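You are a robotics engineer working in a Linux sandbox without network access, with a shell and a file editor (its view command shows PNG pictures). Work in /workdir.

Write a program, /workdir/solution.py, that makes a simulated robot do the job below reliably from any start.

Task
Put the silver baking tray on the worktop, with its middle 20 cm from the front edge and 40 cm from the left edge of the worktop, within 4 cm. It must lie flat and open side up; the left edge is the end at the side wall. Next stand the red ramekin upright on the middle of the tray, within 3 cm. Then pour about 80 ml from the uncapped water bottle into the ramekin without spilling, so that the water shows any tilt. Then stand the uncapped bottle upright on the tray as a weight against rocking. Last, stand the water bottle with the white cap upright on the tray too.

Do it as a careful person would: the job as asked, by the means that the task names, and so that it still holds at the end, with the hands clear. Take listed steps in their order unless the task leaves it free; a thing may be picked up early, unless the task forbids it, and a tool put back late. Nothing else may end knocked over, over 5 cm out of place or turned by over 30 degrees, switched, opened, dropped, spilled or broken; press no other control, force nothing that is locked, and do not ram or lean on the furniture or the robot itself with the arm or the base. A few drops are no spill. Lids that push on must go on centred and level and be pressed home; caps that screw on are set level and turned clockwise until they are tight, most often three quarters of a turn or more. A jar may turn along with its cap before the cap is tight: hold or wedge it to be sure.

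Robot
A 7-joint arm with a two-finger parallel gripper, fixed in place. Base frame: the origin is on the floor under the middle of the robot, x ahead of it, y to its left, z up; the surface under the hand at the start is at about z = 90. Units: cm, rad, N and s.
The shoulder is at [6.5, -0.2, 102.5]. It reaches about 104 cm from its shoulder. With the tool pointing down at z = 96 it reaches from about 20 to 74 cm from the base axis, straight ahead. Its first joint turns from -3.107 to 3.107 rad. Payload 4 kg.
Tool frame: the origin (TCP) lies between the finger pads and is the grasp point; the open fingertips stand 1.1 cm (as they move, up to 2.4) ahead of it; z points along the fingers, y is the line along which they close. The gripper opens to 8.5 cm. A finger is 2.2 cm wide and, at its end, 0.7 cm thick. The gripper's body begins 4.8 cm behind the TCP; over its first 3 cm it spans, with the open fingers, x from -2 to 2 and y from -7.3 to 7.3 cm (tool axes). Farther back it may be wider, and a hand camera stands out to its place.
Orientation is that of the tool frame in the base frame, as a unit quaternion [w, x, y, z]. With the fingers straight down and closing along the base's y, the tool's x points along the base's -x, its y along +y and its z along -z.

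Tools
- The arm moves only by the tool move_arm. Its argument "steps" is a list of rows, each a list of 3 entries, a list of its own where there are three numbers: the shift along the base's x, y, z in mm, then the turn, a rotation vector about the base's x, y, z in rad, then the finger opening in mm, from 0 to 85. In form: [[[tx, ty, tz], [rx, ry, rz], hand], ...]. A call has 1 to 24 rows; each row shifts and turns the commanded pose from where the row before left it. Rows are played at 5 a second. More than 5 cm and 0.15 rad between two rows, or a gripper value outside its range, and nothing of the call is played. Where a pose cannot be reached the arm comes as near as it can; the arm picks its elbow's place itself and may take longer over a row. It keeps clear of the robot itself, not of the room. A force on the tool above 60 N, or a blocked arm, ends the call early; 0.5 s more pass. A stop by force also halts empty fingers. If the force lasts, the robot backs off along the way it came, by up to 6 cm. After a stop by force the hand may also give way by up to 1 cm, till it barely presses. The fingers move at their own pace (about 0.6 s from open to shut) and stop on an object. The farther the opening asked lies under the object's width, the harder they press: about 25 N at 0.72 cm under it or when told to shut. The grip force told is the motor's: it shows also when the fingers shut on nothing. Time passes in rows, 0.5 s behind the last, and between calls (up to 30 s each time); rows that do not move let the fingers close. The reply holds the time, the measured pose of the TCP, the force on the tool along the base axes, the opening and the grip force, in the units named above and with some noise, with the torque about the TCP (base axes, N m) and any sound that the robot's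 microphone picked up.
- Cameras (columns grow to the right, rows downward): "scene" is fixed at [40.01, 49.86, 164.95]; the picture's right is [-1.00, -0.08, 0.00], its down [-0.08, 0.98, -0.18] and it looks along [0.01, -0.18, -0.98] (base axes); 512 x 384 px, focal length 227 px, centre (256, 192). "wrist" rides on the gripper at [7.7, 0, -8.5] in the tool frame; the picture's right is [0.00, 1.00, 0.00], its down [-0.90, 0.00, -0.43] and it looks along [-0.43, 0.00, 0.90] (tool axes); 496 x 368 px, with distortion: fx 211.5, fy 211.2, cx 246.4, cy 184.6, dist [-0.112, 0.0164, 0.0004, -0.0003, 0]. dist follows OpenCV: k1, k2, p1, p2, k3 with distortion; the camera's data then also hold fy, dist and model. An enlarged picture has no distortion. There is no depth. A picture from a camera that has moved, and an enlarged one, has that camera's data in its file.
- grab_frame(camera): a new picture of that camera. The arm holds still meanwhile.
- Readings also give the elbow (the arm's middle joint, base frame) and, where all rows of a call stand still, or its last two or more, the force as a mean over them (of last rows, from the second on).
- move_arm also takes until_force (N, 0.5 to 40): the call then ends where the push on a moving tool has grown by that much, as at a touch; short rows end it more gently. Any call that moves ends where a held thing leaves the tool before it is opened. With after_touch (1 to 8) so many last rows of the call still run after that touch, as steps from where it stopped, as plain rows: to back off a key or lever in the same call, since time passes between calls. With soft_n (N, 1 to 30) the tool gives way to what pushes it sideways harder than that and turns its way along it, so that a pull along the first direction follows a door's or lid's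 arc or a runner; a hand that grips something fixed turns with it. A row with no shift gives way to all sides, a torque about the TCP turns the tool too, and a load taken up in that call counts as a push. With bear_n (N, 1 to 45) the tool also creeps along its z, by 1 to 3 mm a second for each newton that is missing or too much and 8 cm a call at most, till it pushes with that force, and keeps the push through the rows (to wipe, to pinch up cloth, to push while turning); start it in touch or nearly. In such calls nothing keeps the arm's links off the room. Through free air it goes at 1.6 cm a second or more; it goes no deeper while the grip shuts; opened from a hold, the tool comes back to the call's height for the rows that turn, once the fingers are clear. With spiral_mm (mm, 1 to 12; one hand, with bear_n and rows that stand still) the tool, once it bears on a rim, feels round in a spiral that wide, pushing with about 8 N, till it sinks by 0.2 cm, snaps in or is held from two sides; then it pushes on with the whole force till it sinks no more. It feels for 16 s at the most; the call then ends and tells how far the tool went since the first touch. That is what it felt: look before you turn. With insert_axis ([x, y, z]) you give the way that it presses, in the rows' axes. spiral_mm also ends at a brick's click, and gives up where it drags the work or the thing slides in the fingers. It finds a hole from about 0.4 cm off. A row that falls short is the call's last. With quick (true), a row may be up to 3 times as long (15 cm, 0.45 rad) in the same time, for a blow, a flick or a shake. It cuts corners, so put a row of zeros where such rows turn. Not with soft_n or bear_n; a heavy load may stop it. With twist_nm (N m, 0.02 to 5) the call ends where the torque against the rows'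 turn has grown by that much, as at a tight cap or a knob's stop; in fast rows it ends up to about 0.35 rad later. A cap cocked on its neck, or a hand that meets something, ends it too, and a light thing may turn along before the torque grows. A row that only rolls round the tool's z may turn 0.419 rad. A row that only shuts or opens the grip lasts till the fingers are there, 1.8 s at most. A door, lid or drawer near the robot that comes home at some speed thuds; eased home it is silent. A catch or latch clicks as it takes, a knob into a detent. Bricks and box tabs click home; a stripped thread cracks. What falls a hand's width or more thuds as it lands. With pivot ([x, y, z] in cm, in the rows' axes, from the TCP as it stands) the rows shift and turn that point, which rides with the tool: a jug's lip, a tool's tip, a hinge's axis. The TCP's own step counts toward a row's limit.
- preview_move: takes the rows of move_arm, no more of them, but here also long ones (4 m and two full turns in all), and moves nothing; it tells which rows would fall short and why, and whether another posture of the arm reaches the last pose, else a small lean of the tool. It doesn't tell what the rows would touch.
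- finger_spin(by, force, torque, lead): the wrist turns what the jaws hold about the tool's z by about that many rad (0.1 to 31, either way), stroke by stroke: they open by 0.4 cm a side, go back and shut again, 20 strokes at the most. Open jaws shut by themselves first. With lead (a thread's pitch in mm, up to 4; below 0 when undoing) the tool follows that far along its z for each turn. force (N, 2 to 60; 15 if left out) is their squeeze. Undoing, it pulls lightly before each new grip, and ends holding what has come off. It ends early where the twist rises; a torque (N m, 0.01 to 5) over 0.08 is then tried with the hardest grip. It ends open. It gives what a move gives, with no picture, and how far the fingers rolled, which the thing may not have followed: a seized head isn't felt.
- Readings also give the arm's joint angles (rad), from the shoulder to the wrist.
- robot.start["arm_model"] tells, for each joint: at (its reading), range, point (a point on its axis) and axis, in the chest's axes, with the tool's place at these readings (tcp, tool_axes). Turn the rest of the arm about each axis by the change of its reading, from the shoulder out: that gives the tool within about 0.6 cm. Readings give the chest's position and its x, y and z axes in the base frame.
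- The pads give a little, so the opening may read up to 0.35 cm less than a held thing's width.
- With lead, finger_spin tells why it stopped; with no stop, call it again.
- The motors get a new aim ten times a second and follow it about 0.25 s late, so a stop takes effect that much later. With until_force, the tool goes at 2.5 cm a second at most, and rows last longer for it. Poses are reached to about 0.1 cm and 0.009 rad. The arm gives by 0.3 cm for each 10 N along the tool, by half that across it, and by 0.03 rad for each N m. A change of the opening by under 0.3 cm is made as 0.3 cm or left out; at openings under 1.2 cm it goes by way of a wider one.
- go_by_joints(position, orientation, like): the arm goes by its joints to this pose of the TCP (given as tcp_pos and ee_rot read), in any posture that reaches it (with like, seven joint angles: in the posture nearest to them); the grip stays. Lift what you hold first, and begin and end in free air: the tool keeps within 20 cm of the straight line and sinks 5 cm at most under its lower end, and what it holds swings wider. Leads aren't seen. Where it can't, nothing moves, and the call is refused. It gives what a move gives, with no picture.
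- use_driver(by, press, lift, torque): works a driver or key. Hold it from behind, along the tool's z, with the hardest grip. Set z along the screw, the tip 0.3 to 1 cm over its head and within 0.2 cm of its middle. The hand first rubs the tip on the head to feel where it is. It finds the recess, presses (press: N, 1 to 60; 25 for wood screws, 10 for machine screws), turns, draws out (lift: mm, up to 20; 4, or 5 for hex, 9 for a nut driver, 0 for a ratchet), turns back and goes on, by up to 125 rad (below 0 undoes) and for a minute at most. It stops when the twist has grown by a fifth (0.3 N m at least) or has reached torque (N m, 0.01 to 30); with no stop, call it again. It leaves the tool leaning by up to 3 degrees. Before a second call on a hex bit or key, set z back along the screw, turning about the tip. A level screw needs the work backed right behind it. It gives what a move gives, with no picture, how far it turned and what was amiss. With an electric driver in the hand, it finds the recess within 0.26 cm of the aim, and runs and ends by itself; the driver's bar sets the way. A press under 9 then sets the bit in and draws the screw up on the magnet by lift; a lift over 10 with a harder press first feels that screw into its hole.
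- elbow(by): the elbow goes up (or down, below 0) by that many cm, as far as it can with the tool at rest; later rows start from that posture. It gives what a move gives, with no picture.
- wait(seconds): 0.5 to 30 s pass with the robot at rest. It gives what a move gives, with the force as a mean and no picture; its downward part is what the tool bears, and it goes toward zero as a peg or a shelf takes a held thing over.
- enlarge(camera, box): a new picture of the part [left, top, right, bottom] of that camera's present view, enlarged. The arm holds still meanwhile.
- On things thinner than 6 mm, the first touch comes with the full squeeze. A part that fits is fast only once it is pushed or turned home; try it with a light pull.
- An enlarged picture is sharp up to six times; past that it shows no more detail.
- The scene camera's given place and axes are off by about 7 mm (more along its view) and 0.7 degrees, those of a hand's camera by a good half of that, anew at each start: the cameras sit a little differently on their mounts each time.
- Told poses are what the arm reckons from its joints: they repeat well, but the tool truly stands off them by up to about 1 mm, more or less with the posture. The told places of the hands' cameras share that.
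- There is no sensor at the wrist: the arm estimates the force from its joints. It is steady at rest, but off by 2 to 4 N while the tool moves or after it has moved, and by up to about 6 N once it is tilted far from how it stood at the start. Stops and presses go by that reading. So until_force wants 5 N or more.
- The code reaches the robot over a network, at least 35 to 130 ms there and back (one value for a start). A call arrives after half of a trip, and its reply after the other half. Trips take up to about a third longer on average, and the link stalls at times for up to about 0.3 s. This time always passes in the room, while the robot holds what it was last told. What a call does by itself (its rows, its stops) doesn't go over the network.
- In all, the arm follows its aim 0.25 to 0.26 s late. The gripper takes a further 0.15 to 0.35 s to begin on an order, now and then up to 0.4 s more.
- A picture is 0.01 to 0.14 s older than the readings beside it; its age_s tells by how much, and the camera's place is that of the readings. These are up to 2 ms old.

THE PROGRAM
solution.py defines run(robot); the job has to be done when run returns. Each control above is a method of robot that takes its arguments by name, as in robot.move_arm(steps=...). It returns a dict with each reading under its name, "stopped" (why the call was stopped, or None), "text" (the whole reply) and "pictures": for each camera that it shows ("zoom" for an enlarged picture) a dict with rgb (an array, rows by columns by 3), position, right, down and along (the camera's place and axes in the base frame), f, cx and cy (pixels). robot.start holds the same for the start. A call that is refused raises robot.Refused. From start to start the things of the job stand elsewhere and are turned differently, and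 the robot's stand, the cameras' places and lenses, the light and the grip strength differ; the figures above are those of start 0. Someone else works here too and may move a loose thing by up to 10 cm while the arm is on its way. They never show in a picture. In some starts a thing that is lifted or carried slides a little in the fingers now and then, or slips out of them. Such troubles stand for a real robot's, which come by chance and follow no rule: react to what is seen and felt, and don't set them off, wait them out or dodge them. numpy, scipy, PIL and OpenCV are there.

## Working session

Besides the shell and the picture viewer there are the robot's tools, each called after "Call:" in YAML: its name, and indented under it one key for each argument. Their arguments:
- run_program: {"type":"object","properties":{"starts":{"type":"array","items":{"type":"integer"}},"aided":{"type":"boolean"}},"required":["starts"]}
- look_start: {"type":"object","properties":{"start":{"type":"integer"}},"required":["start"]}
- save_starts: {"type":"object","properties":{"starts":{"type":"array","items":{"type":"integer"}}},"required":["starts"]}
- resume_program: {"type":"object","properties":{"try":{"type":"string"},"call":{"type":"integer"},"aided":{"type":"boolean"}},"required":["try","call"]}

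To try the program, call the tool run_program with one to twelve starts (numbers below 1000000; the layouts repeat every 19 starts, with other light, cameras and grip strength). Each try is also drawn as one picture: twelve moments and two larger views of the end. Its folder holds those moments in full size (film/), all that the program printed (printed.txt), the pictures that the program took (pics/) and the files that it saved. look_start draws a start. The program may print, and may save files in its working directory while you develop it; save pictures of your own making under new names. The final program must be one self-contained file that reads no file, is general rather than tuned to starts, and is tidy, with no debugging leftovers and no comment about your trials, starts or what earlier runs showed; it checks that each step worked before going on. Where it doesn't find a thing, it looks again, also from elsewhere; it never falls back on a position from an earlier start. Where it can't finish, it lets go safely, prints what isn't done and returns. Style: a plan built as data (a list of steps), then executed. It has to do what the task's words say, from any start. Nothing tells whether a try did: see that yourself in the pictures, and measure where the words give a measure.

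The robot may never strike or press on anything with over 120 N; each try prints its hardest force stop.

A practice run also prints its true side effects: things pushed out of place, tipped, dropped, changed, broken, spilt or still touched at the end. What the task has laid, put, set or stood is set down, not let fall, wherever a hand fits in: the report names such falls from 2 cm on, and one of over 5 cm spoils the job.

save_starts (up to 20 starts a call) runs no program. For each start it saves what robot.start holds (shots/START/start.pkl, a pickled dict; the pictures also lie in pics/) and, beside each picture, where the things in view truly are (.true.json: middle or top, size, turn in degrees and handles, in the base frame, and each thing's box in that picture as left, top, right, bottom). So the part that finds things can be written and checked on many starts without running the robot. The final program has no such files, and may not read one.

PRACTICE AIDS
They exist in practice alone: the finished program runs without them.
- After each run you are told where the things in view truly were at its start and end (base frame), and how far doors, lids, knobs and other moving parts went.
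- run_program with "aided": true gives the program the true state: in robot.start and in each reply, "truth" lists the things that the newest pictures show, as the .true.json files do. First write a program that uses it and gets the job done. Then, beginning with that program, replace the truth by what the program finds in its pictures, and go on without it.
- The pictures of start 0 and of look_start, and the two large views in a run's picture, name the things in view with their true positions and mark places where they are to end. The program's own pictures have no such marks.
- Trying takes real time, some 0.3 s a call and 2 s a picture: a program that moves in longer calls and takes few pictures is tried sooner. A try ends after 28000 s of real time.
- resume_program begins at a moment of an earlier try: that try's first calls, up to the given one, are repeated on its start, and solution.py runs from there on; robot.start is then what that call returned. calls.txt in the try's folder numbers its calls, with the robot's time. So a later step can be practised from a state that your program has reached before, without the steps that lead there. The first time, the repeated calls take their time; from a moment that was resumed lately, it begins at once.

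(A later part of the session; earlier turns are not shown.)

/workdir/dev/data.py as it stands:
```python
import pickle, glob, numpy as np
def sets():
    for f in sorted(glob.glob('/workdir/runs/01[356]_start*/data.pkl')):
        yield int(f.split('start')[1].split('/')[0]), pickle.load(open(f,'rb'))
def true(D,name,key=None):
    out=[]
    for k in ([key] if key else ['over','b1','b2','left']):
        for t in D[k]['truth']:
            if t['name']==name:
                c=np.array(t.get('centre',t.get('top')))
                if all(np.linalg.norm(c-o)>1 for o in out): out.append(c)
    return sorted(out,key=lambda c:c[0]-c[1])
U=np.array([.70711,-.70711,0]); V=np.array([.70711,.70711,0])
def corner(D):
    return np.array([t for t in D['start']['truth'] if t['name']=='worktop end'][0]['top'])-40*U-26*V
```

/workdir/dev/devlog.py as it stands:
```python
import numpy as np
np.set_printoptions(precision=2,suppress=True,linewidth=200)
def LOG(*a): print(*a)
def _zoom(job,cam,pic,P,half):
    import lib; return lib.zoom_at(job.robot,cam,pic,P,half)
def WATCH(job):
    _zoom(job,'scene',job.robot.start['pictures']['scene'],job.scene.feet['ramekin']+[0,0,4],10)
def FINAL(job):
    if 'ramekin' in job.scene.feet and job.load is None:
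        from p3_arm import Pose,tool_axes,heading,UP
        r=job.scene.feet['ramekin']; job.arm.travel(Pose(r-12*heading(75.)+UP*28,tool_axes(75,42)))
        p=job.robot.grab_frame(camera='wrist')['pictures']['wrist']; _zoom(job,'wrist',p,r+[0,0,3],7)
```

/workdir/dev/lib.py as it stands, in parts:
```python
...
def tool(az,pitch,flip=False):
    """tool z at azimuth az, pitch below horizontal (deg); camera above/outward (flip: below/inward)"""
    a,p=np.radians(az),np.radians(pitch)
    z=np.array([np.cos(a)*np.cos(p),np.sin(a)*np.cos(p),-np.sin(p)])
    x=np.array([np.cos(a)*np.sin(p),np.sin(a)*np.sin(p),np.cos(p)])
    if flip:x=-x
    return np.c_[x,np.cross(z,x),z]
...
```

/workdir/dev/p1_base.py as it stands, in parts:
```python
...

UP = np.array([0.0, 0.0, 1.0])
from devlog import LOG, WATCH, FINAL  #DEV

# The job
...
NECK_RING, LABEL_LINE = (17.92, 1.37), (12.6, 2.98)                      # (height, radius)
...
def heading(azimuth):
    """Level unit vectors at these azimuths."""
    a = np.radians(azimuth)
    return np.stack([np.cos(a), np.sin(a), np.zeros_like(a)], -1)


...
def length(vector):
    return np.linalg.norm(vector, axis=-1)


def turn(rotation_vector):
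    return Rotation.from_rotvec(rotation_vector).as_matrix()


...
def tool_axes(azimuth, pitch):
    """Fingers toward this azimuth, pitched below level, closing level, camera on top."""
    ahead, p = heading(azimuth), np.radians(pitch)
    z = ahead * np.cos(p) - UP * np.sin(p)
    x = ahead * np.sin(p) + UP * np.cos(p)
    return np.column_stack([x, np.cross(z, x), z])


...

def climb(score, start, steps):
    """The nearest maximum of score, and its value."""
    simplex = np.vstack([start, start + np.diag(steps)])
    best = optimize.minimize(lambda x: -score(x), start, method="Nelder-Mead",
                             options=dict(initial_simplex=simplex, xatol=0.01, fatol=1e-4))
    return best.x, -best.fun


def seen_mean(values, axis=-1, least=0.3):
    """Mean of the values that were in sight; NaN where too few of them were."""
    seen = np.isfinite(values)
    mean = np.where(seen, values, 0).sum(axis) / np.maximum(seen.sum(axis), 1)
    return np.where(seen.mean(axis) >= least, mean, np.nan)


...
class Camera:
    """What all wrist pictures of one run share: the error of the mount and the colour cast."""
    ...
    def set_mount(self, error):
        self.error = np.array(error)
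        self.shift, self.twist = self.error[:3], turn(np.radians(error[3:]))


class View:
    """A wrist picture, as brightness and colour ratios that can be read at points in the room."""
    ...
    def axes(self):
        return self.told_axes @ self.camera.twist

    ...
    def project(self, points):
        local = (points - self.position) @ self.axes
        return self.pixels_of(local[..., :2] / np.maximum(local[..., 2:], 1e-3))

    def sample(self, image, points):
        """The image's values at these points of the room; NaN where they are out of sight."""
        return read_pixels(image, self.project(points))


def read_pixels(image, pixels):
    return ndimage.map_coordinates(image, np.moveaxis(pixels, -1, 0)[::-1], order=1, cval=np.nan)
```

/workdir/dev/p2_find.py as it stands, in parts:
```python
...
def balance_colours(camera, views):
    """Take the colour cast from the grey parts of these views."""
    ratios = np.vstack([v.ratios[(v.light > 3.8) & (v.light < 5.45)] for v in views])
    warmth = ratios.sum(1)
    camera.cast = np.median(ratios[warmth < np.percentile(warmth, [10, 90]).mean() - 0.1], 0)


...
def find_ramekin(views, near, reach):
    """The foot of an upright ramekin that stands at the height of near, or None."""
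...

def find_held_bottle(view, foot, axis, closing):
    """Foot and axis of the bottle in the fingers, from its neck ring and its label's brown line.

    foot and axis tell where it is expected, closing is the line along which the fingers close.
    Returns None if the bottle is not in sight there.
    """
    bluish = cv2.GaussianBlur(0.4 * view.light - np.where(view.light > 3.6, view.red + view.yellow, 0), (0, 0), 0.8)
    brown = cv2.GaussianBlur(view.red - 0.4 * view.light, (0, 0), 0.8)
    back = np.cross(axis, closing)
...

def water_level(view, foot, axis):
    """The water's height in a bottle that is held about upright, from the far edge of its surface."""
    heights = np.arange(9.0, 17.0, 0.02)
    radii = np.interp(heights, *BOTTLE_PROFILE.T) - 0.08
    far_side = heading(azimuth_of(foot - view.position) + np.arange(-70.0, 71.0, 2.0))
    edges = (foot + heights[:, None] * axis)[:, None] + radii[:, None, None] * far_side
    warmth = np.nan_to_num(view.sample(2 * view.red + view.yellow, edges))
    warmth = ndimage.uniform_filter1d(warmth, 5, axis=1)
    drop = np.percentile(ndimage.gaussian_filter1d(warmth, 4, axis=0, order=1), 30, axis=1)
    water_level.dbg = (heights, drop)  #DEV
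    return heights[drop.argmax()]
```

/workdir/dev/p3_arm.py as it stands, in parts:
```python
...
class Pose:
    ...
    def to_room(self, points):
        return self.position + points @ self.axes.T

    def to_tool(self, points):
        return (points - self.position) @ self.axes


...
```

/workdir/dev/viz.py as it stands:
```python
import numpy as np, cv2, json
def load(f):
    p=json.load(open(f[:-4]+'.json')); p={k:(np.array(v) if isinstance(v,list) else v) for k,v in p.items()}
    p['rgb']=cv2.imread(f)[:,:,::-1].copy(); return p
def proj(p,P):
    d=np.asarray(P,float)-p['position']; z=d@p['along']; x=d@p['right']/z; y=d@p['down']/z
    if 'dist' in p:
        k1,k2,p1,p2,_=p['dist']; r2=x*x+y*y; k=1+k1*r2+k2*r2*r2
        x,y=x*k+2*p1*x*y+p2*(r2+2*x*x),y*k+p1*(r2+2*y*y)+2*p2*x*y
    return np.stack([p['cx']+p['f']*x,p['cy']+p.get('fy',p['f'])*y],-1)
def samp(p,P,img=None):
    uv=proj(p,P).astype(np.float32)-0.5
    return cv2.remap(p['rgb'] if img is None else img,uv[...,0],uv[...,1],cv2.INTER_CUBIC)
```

View /tmp/t2.png

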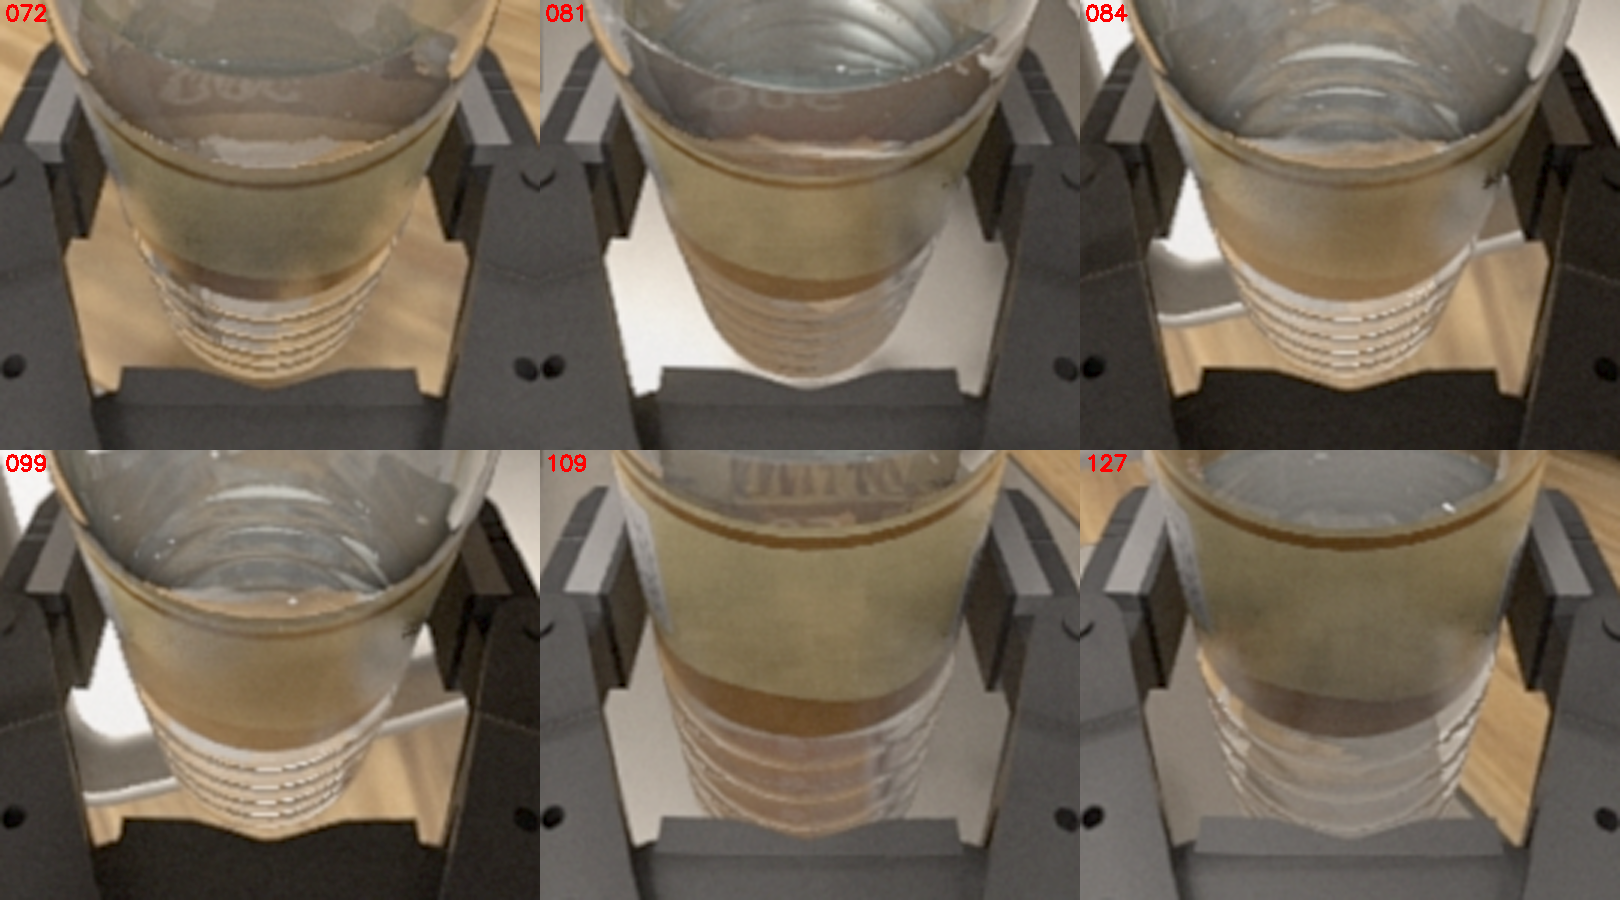

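```bash
cd /workdir
cat > dev/h1.py <<'E'
import sys; sys.path.insert(0,'/workdir/dev')
from p3_arm import *
import viz, time
np.set_printoptions(precision=2,suppress=True,linewidth=200,floatmode='fixed',sign=' ')

class Marks:
    """The neck ring and the label's brown line of a held bottle, as the wrist camera shows them."""
    def __init__(self, view, tool):
        self.view, self.tool = view, tool
        warmth = np.where(view.light > 3.6, view.red + view.yellow, 0)
        self.bluish = cv2.GaussianBlur(0.4 * view.light - warmth, (0, 0), 0.8)
        self.brown = cv2.GaussianBlur(view.red - 0.4 * view.light, (0, 0), 0.8)

    def hoop(self, middles, axes, radius, angles):
        angles = np.radians(angles)[:, None]
        back = np.cross([0, -1, 0], axes)[..., None, :] * -1
        return self.tool.to_room(middles[..., None, :] + radius * (np.cos(angles) * back + np.sin(angles) * [0, 1, 0]))

    def ridge(self, image, middles, axes, radius, width, span=45.):
        angles = np.arange(-span, span + 1, 5.0)
        on, above, below = (self.view.sample(image, self.hoop(middles + shift * axes, axes, radius, angles)) for shift in (0, width, -width))
        return np.nan_to_num(seen_mean(np.tanh((on - np.maximum(above, below)) / 0.15), least=0.8))

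    def line(self, middles, axes):
        return self.ridge(self.brown, middles, axes, LABEL_LINE[1], 0.25, 60.)

    def ring(self, middles, axes):
        view = self.view
        compass = heading(np.arange(7.5, 360, 15))[:, :2]
        pixels = view.project(self.hoop(middles, axes, NECK_RING[1], np.arange(0.0, 360.0, 10.0)))
        outermost = np.take_along_axis(pixels, (pixels @ compass.T).argmax(-2)[..., None], -2)
        per_cm = compass * view.focal / ((self.tool.to_room(middles) - view.position) @ view.axes[:, 2])[..., None, None]
        fall = read_pixels(self.bluish, outermost + 0.07 * per_cm) - read_pixels(self.bluish, outermost + 0.15 * per_cm)
        return np.nan_to_num(seen_mean(np.tanh(fall / 0.25), least=0.8)) + 0.5 * self.ridge(self.bluish, middles, axes, NECK_RING[1], 0.24)

def tool_of(p):
    A=np.column_stack([p['right'],p['down'],p['along']])
    M=np.array([[0,1,0],[-.9,0,-.43],[-.43,0,.9]]).T; M/=np.linalg.norm(M,axis=0)
    R=A@M.T
    return Pose(p['position']-R@np.array([7.7,0,-8.5]),R)
if __name__=='__main__':
    c=Camera(); c.set_mount([-0.23,-0.11,0.1,0.3,-0.23,-0.2])
    P='/workdir/runs/018_start57/pics/'
    balance_colours(c,[View(viz.load(P+n+'_wrist.png'),c) for n in('000','004','007','009')])
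    axis=tool_axes(0.,18)[2]; back=-np.cross([0,-1,0],axis); print(axis,back)
    for n in '072 074 076 079 081 084 096 099 109 112 123 125 127 149 151 153 155'.split():
        p=viz.load(P+n+'_wrist.png'); m=Marks(View(p,c,False),tool_of(p))
        s=np.arange(-4,3,0.02)
        sc=m.line((LABEL_LINE[0]-9+s)[:,None]*axis,np.tile(axis,(len(s),1)))
        o=sc.copy(); o[abs(s-s[sc.argmax()])<.3]=-1
        print(n,'line at %.2f score %.2f next %.2f at %.2f'%(s[sc.argmax()],sc.max(),o.max(),s[o.argmax()]))
E
python3 dev/h1.py; cat runs/018_start57/pics/072_wrist.json
```

```text
[ 0.95  0.00 -0.31] [-0.31 -0.00 -0.95]
072 line at 0.22 score 0.06 next -0.03 at 2.70
074 line at 0.22 score 0.06 next -0.07 at 2.74
076 line at 0.22 score 0.07 next -0.05 at 2.74
079 line at 0.22 score 0.02 next -0.08 at -1.88
081 line at 0.20 score -0.01 next -0.12 at -3.60
084 line at 0.18 score -0.05 next -0.11 at -1.30
096 line at 0.20 score 0.07 next -0.08 at -2.34
099 line at 0.20 score 0.01 next -0.12 at 2.32
109 line at 2.00 score 0.12 next -0.02 at 2.38
112 line at 2.02 score 0.21 next -0.08 at 2.44
123 line at 2.02 score 0.19 next -0.12 at -2.54
125 line at 2.02 score 0.16 next -0.10 at -2.54
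127 line at 2.02 score 0.12 next -0.08 at -2.52
149 line at 0.04 score 0.02 next -0.06 at -3.88
151 line at 0.04 score -0.02 next -0.06 at -1.82
153 line at 0.06 score 0.02 next -0.05 at -3.88
155 line at 0.04 score 0.02 next -0.02 at -3.92
{"position": [47.3, 3.91, 109.02], "right": [0.9441, -0.3299, -0.0005], "down": [-0.2265, -0.647, -0.7281], "along": [0.2398, 0.6874, -0.6855], "f": 211.5, "cx": 246.4, "cy": 184.6, "fy": 211.2, "dist": [-0.112, 0.0164, 0.0004, -0.0003, 0], "model": "radial", "age_s": 0.083}
```

```bash
cd /workdir; cat > dev/h2.py <<'E'
from h1 import *
c=Camera(); c.set_mount([-0.23,-0.11,0.1,0.3,-0.23,-0.2])
P='/workdir/runs/018_start57/pics/'
balance_colours(c,[View(viz.load(P+n+'_wrist.png'),c) for n in('000','004','007','009')])
axis=tool_axes(0.,18)[2]; back=-np.cross([0,-1,0],axis)
B=np.array([axis,back,[0,1,0]])
ims=[]
for n in '072 079 081 084 099 109 112 127 149 155'.split():
    p=viz.load(P+n+'_wrist.png'); m=Marks(View(p,c,False),tool_of(p))
    g=np.stack(np.meshgrid(np.arange(-1,2.5,.08),np.arange(-1.2,1.2,.1),np.arange(-.4,.41,.1)),-1).reshape(-1,3)
    A=np.tile(axis,(len(g),1))
    sc=m.line((LABEL_LINE[0]-9)*axis+g@B,A); sr=m.ring((NECK_RING[0]-9)*axis+g@B,A)
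    print(n,'line',g[sc.argmax()],'%.2f'%sc.max(),'ring',g[sr.argmax()],'%.2f'%sr.max())
    if n in('072','084','109','149'):
        im=cv2.resize(p['rgb'][:,130:370,::-1],None,fx=2,fy=2,interpolation=cv2.INTER_CUBIC)
        for mid,r in (((LABEL_LINE[0]-9)*axis+g[sc.argmax()]@B,LABEL_LINE[1]),((NECK_RING[0]-9)*axis+g[sr.argmax()]@B,NECK_RING[1])):
            for q in m.view.project(m.hoop(mid,axis,r,np.arange(-90,91,10.))):
                cv2.circle(im,(int((q[0]-130+.5)*2),int((q[1]+.5)*2)),1,(0,255,0),-1)
        ims.append(im)
cv2.imwrite('/tmp/t3.png',np.hstack(ims))
E
cd dev; python3 h2.py
```

```text
072 line [-0.76 -0.40 -0.10] 0.46 ring [-0.36 -0.40 -0.10] 1.27
079 line [-0.76 -0.40 -0.10] 0.42 ring [-0.44 -0.50 -0.10] 1.25
081 line [-0.76 -0.40 -0.10] 0.46 ring [-0.44 -0.60 -0.10] 0.84
084 line [-0.76 -0.40 -0.10] 0.32 ring [-0.52 -0.80 -0.10] 0.79
099 line [-0.84 -0.40 -0.10] 0.31 ring [-0.44 -0.60 -0.10] 0.77
109 line [ 0.20 -1.00 -0.10] 0.66 ring [ 1.00 -0.80 -0.00] 0.50
112 line [ 0.20 -1.00 -0.10] 0.65 ring [ 0.04 -1.00 -0.10] 0.50
127 line [-0.04 -1.10 -0.10] 0.58 ring [ 0.04 -1.20 -0.30] 0.42
149 line [-0.92 -0.40 -0.10] 0.43 ring [-0.44 -0.50 -0.10] 0.85
155 line [-0.92 -0.40 -0.10] 0.44 ring [-0.44 -0.50 -0.10] 0.82
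```

View /tmp/t3.png

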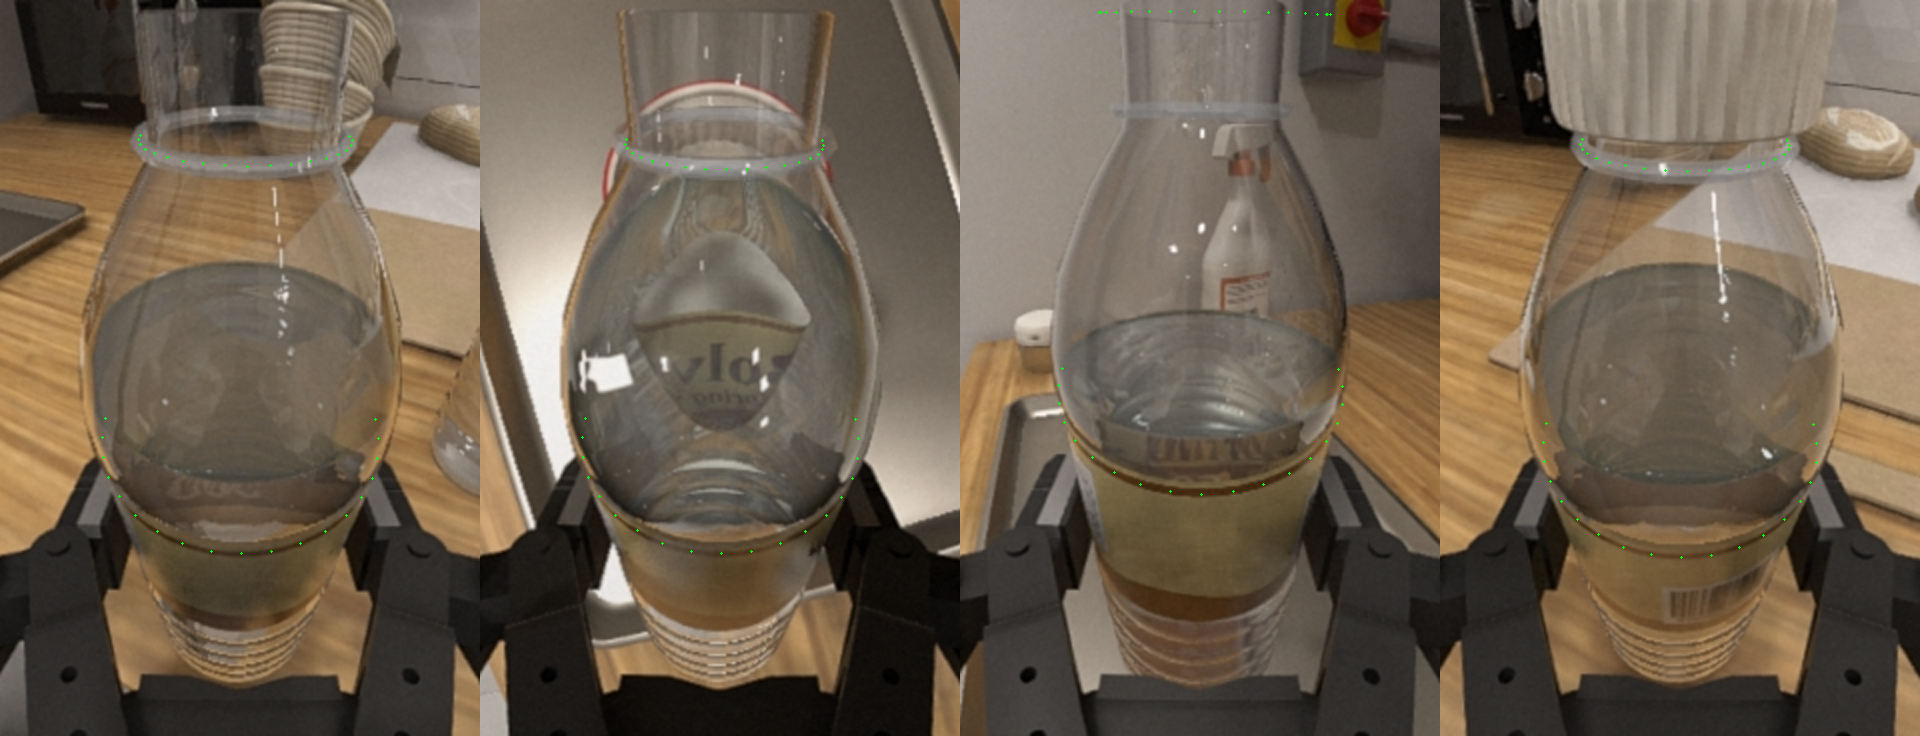

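```bash
cd /workdir; sed -n 40,58p runs/018_start57/calls.txt; ls runs; grep -h -i -E "grip|force" runs/01[1-4]_start3[89]/printed.txt | cut -c1-200 | head -30; grep -h -i -E "grip|gap" runs/01[56]_start*/printed.txt | cut -c1-160 | head -60
```

```text
40 103.3 s move_arm
41 107.3 s go_by_joints
42 107.5 s grab_frame
43 114.8 s go_by_joints
44 114.9 s grab_frame
45 117.2 s go_by_joints
46 117.3 s grab_frame
47 119.6 s move_arm
48 119.7 s grab_frame
49 121.6 s move_arm
50 121.8 s grab_frame
51 123.7 s move_arm
52 126.8 s move_arm
53 128.9 s move_arm
54 129.0 s grab_frame
55 131.1 s move_arm
56 131.2 s grab_frame
57 133.9 s wait
58 134.0 s grab_frame
002_start9
003_start9
004_start0
005_start0
006_start0
007_start0
008_start0
009_start0
010_start20
010_start21
010_start22
010_start23
011_start38
011_start39
011_start40
012_start38
013_start38
013_start39
014_start38
015_start40
015_start41
015_start42
015_start43
015_start44
015_start45
015_start46
015_start47
015_start48
016_start49
016_start50
016_start51
016_start52
016_start53
016_start54
016_start55
016_start56
017_start45
017_start51
018_start57
  stopped: stopped in row 22: the force on the tool changed by as much as was asked; the commanded pose now lies on the row's line, as far along as the tool got
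down t 85.5 p [49.6, 9.5, 99.03] F [-2.4, 2.7, -0.7] T [-0.64, -0.38, -0.37] gap 6.01 16.1 q [-0.55, 0.68, -0.11, 1.9, -1.13, 1.4, 2.58] stopped in row 22: the force on the tool changed by as much as 
```

```bash
cd /workdir/dev; cat > h3.py <<'E'
from h1 import *
c=Camera(); c.set_mount([-0.23,-0.11,0.1,0.3,-0.23,-0.2])
P='/workdir/runs/018_start57/pics/'
balance_colours(c,[View(viz.load(P+n+'_wrist.png'),c) for n in('000','004','007','009')])
r=np.array([24.11,55.22,90.4])
for n in '072 079 081 084 096 099 112'.split():
    v=View(viz.load(P+n+'_wrist.png'),c,False)
    f=find_ramekin([v],r,4); print(n,None if f is None else f-r,getattr(find_ramekin,'dbg',0)); find_ramekin.dbg=0
ims=[cv2.resize(cv2.imread(P+n+'_wrist.png')[:200,150:350],None,fx=3,fy=3,interpolation=cv2.INTER_CUBIC) for n in('084','099','112')]
z=[cv2.resize(cv2.imread(P+n+'_zoom.png'),(600,600)) for n in('089','116','169')]
cv2.imwrite('/tmp/t4.png',np.vstack([np.hstack(ims),np.hstack(z)]))
E
python3 h3.py
```

```text
072 None 0.18091370424570807
079 [ 0.04 -0.24  0.00] 0.25273035841198893
081 None 0
084 [ 0.10 -0.23  0.00] 0.22298803405212228
096 None 0
099 None 0.1844700820623478
112 None 0.19999238414607565
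```

View /tmp/t4.png

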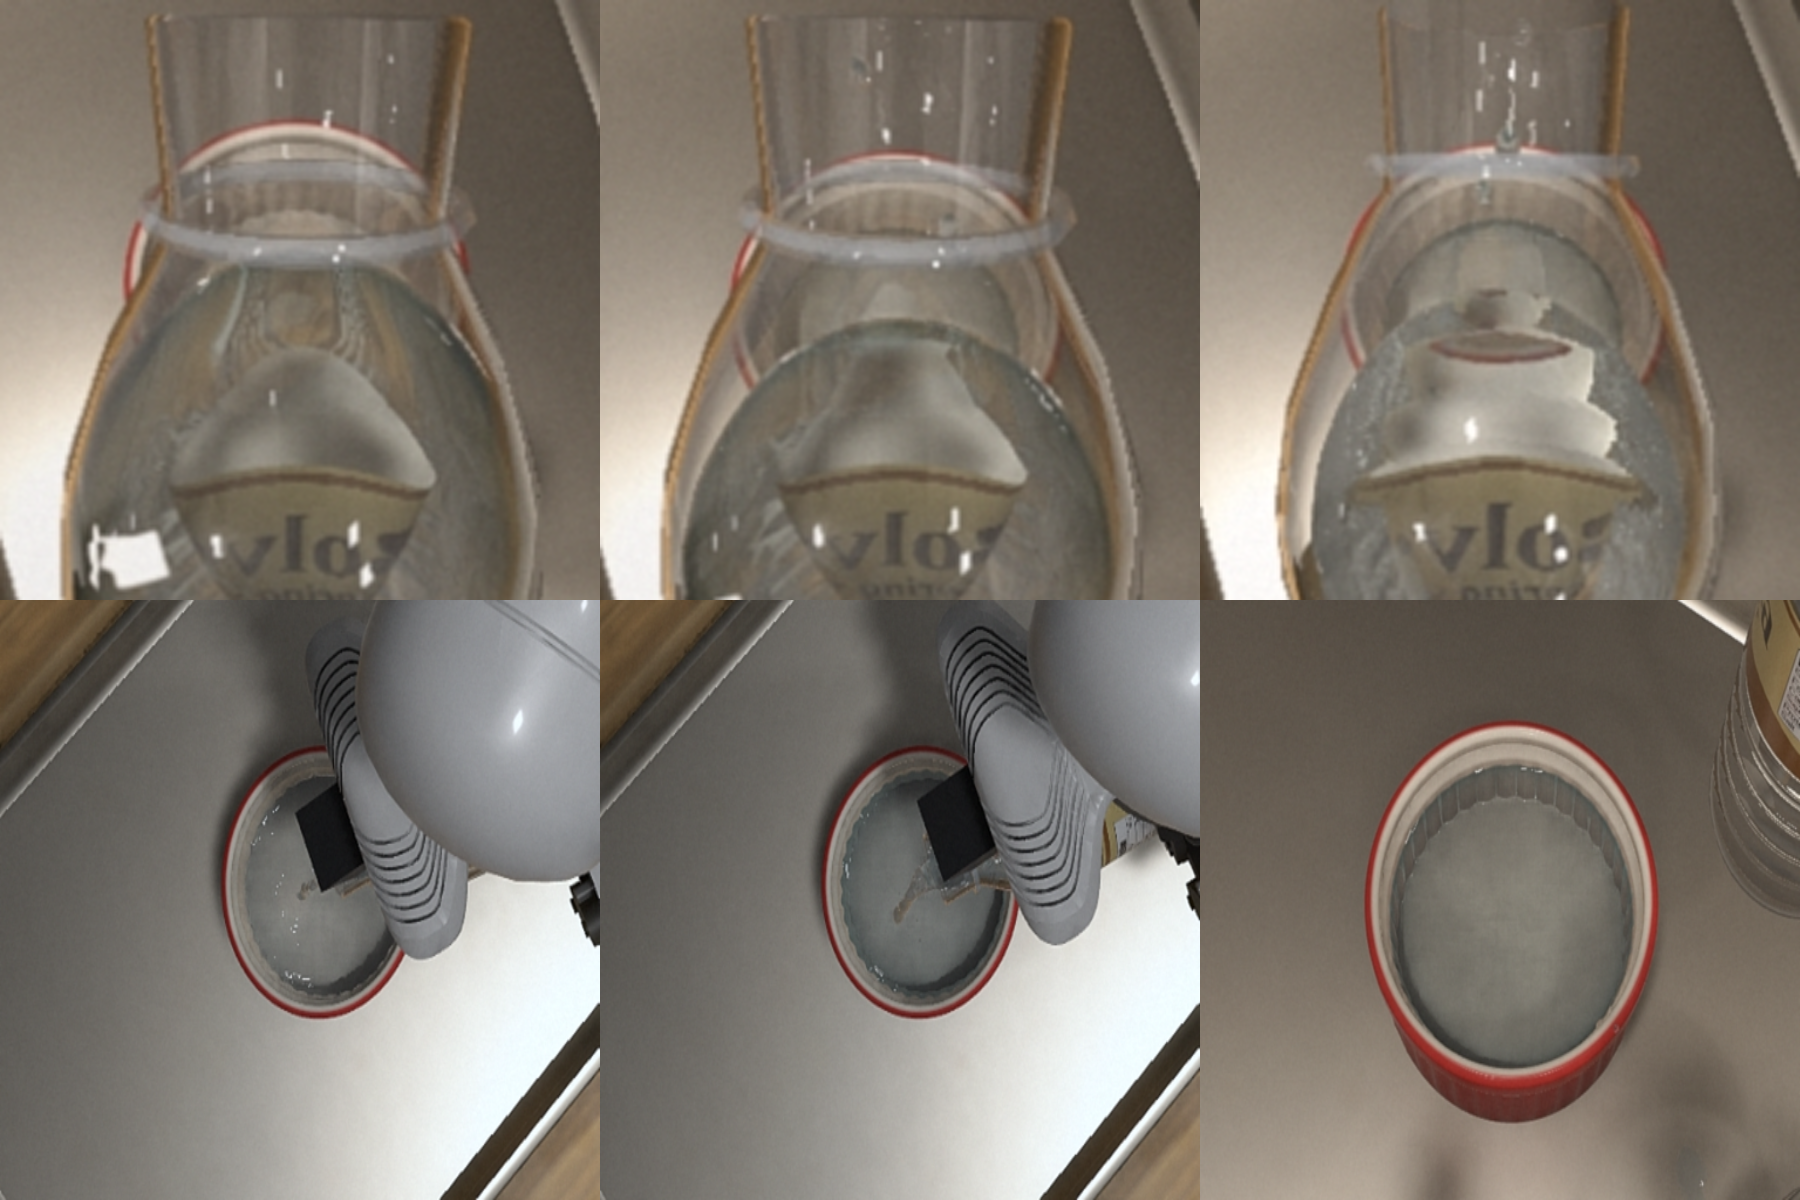

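```bash
cd /workdir/dev; python3 - <<'E'
import re
t=open('p2_find.py').read()
a=t.index('def find_held_bottle'); b=t.index('def water_level')
new='''class BottleMarks:
    """The neck ring and the label's brown line of the bottle in the fingers, as a view shows them.

    Their middles and the bottle's axis are given in the tool frame.
    """

    def __init__(self, view, tool):
        self.view, self.tool = view, tool
        warmth = np.where(view.light > 3.6, view.red + view.yellow, 0)
        self.bluish = cv2.GaussianBlur(0.4 * view.light - warmth, (0, 0), 0.8)
        self.brown = cv2.GaussianBlur(view.red - 0.4 * view.light, (0, 0), 0.8)

    def hoop(self, middles, axes, radius, angles):
        """Points round the bottle, at angles from the side that faces the camera."""
        angles, back = np.radians(angles)[:, None], np.cross(CLOSING, axes)[..., None, :]
        return self.tool.to_room(middles[..., None, :] + radius * (np.cos(angles) * back + np.sin(angles) * CLOSING))

    def ridge(self, image, middles, axes, radius):
        """How far the image stands out along the near side of a thin hoop."""
        on, above, below = (self.view.sample(image, self.hoop(middles + shift * axes, axes, radius, np.arange(-45, 46, 5)))
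                            for shift in (0, 0.25, -0.25))
        return np.nan_to_num(seen_mean(np.tanh((on - np.maximum(above, below)) / 0.15), least=0.8))

    def line(self, middles, axes):
        return self.ridge(self.brown, middles, axes, LABEL_LINE[1])

    def ring(self, middles, axes):
        """The ring's near side, and the fall across its outline."""
        view, compass = self.view, heading(np.arange(7.5, 360, 15))[:, :2]
        pixels = view.project(self.hoop(middles, axes, NECK_RING[1], np.arange(0, 360, 10)))
        outermost = np.take_along_axis(pixels, (pixels @ compass.T).argmax(-2)[..., None], -2)
        depth = (self.tool.to_room(middles) - view.position) @ view.axes[:, 2]
        on, beyond = (read_pixels(self.bluish, outermost + cm * compass * view.focal / depth[..., None, None])
                      for cm in (0.07, 0.15))
        outline = np.nan_to_num(seen_mean(np.tanh((on - beyond) / 0.25), least=0.8))
        return outline + 0.5 * self.ridge(self.bluish, middles, axes, NECK_RING[1])

    def pin(self, foot, axis):
        """Just where ring and line show on a bottle that is known to be about here, or None."""
        frame = np.array([axis, np.cross(CLOSING, axis), CLOSING])
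        guesses = foot + NECK_RING[0] * axis + combinations_of((0.9, 0.06), (0.9, 0.15), (0.4, 0.1)) @ frame
        ring, ring_score = climb(lambda middle: self.ring(middle, axis),
                                 guesses[self.ring(guesses, axis).argmax()], [0.05] * 3)
        guesses = (ring + (LABEL_LINE[0] - NECK_RING[0]) * axis
                   + combinations_of((0.4, 0.05), (0.3, 0.02), (0.1, 0.05)) @ frame)
        scores = self.line(guesses, axis)
        self.dbg = (ring_score, scores.max())  #DEV
        return np.array([ring, guesses[scores.argmax()]]) if ring_score > 0.4 and scores.max() > 0.25 else None

    def slip(self, marks, axis):
        """The turn and the shift that the bottle has made since it had these marks, or None."""
        def moved(slips):
            turns = turn(np.radians(slips[..., 2:]) * CLOSING)
            shifts = slips[..., :1] * axis + slips[..., 1:2] * np.cross(CLOSING, axis)
            return turns @ marks[0] + shifts, turns @ marks[1] + shifts, turns @ axis, turns, shifts

        def score(slips):
            ring, line, axes, _, _ = moved(slips)
            unlikely = 0.2 * np.abs(slips[..., 1]) + 0.012 * np.abs(slips[..., 2])
            return self.ring(ring, axes) + 2 * self.line(line, axes) - unlikely

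        self.dbg = (self.line(marks[1], axis),)  #DEV
        if self.line(marks[1], axis) > 0.2:
            return np.eye(3), np.zeros(3)
        slips = combinations_of((3.0, 0.07), (0.8, 0.2), (20.0, 0.5)) - [1.5, 0, 0]
        _, lines, axes, _, _ = moved(slips)
        slips = slips[np.argsort(-self.line(lines, axes))[:5000]]
        best, quality = climb(score, slips[score(slips).argmax()], [0.05, 0.05, 0.5])
        self.dbg += (quality, *best)  #DEV
        return moved(best)[3:] if quality > 0.7 else None


'''
t=t[:a]+new+t[b:]
open('p2_find.py','w').write(t)
t=open('p1_base.py').read()
t=t.replace('''UP = np.array([0.0, 0.0, 1.0])
''','''UP = np.array([0.0, 0.0, 1.0])
CLOSING = np.array([0.0, 1.0, 0.0])     # in the tool frame
''')
t=t.replace('''def climb(''','''def combinations_of(*spans):
    """All rows of values that lie within (reach, step) of zero."""
    ticks = [np.arange(-reach, reach + step / 2, step) for reach, step in spans]
    return np.stack(np.meshgrid(*ticks, indexing="ij"), -1).reshape(-1, len(spans))


def climb(''')
open('p1_base.py','w').write(t)
E
cat > h4.py <<'E'
from h1 import tool_of
from p3_arm import *
import viz,time,cal
from data import *
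axis=tool_axes(0.,18)[2]; print(np.cross(CLOSING,axis))
c=Camera(); c.set_mount([-0.23,-0.11,0.1,0.3,-0.23,-0.2])
P='/workdir/runs/018_start57/pics/'
balance_colours(c,[View(viz.load(P+n+'_wrist.png'),c) for n in('000','004','007','009')])
def M(p,c,tool=None): return BottleMarks(View(p,c,False),tool or tool_of(p))
for seq in ('072 074 076 079 081 084 096 099 109 112 123 125 127','149 151 153 155'):
    seq=seq.split(); m=M(viz.load(P+seq[0]+'_wrist.png'),c); t=time.time(); ref=m.pin(-9*axis,axis); print('ref',ref[0],ref[1]-ref[0]-(LABEL_LINE[0]-NECK_RING[0])*axis,np.array(m.dbg),time.time()-t)
    for n in seq[1:]:
        m=M(viz.load(P+n+'_wrist.png'),c); t=time.time(); r=m.slip(ref,axis); print(n,np.array(m.dbg),'%.1fs'%(time.time()-t))
for s,D in sets():
    if s<40: continue
    c=cal.cam(s,D); g,h=D['grip'],D['held']
    tg=Pose(g['p'],g['R']); th=Pose(h['p'],h['R'])
    ax=UP@tg.axes
    cg=min((np.array(t['centre']) for t in g['truth'] if t['name']=='water bottle'),key=lambda x:length(x-tg.position))
    ch=min((np.array(t['centre']) for t in h['truth'] if t['name']=='water bottle'),key=lambda x:length(x-th.position))
    m=M(g['pic'],c,tg); foot=tg.to_tool(cg-UP*9.65); ref=m.pin(foot,ax); d0=np.array(m.dbg)
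    F=np.array([ax,np.cross(CLOSING,ax),CLOSING])
    m=M(h['pic'],c,th); r=m.slip(ref,ax)
    print(s,d0,F@(ref[0]-foot-NECK_RING[0]*ax),F@(ref[1]-ref[0]-(LABEL_LINE[0]-NECK_RING[0])*ax),'true',F@(th.to_tool(ch)-tg.to_tool(cg)),np.array(m.dbg))
E
python3 h4.py
```

```text
[-0.31  0.00 -0.95]
ref [ 8.24 -0.11 -2.26] [-0.38  0.00  0.12] [ 1.29  0.76] 0.16533470153808594
074 [ 0.74] 0.0s
076 [ 0.76] 0.0s
079 [ 0.69] 0.0s
081 [ 0.69] 0.0s
084 [ 0.54] 0.0s
096 [ 0.73] 0.0s
099 [ 0.54] 0.0s
109 [ -0.10   2.20   0.21  -0.23 -10.93] 0.9s
112 [ -0.05   2.53   0.20  -0.21 -11.48] 0.9s
123 [-0.12  2.31  0.19 -0.37 -8.91] 0.7s
125 [ -0.12   2.66   0.21  -0.28 -10.11] 0.7s
127 [ -0.14   2.58   0.21  -0.27 -10.16] 0.7s
ref [ 8.21 -0.11 -2.27] [-0.30  0.00  0.04] [ 0.89  0.72] 0.09302043914794922
151 [ 0.69] 0.0s
153 [ 0.64] 0.0s
155 [ 0.70] 0.0s
40 [ 1.24  0.56] [ 0.19 -0.18  0.17] [-0.10  0.06 -0.00] true [ 0.10 -0.05  0.06] [ 0.44]
41 [ 1.33  0.60] [ 0.29  0.02  0.25] [-0.10 -0.04  0.00] true [ 0.03  0.05  0.06] [ 0.44]
42 [ 1.17  0.65] [ 0.10 -0.11 -0.02] [-0.10  0.08 -0.00] true [ 0.09 -0.00 -0.00] [ 0.59]
43 [ 1.25  0.71] [-0.31  0.01 -0.00] [ 0.00  0.10  0.00] true [-0.01  0.02  0.11] [ 0.10  2.25 -0.01  0.00 -0.65]
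44 [ 1.34  0.64] [ 0.07  0.15  0.05] [-0.15 -0.02  0.00] true [ 0.01  0.06  0.09] [ 0.23]
45 [ 1.18  0.51] [ 0.12 -0.03  0.02] [-0.15  0.08 -0.00] true [-1.84  0.03 -0.05] [-0.16  1.62 -1.92  0.08  0.08]
46 [ 1.32  0.70] [ 0.32 -0.00  0.26] [ 0.05  0.08  0.00] true [ 0.01 -0.01  0.07] [ 0.63]
47 [ 1.29  0.77] [-0.14 -0.05 -0.12] [-0.05  0.04  0.00] true [-0.10 -0.07 -0.02] [ 0.63]
48 [ 1.32  0.66] [ 0.08  0.07  0.05] [-0.15  0.02  0.05] true [ 0.04  0.00 -0.00] [ 0.42]
49 [ 1.22  0.74] [-0.01  0.05  0.01] [-0.15  0.14 -0.00] true [ 0.06  0.03  0.04] [ 0.63]
50 [ 1.23  0.77] [ 0.11 -0.13  0.12] [-0.10  0.08  0.00] true [-0.00 -0.04  0.05] [ 0.75]
51 [ 1.35  0.69] [-0.00  0.13 -0.04] [-0.10  0.04 -0.00] true [-2.31 -0.06 -0.02] [ 0.02  1.33 -2.32  0.03  0.44]
52 [ 1.31  0.54] [-0.28  0.02 -0.10] [ 0.00  0.10  0.00] true [-0.01  0.02  0.02] [ 0.20]
53 [ 1.17  0.73] [ 0.08 -0.04 -0.03] [-0.10  0.10 -0.00] true [ 0.09  0.01  0.02] [ 0.51]
54 [ 1.23  0.45] [-0.02  0.07 -0.11] [-0.20  0.10  0.00] true [ 0.09  0.03 -0.05] [ 0.31]
55 [ 1.35  0.72] [ 0.01 -0.06 -0.06] [-0.20 -0.02  0.00] true [-0.09  0.07 -0.09] [ 0.61]
56 [ 1.38  0.76] [ 0.01  0.21  0.02] [-0.05  0.02 -0.00] true [ 0.02  0.01  0.05] [ 0.49]
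```

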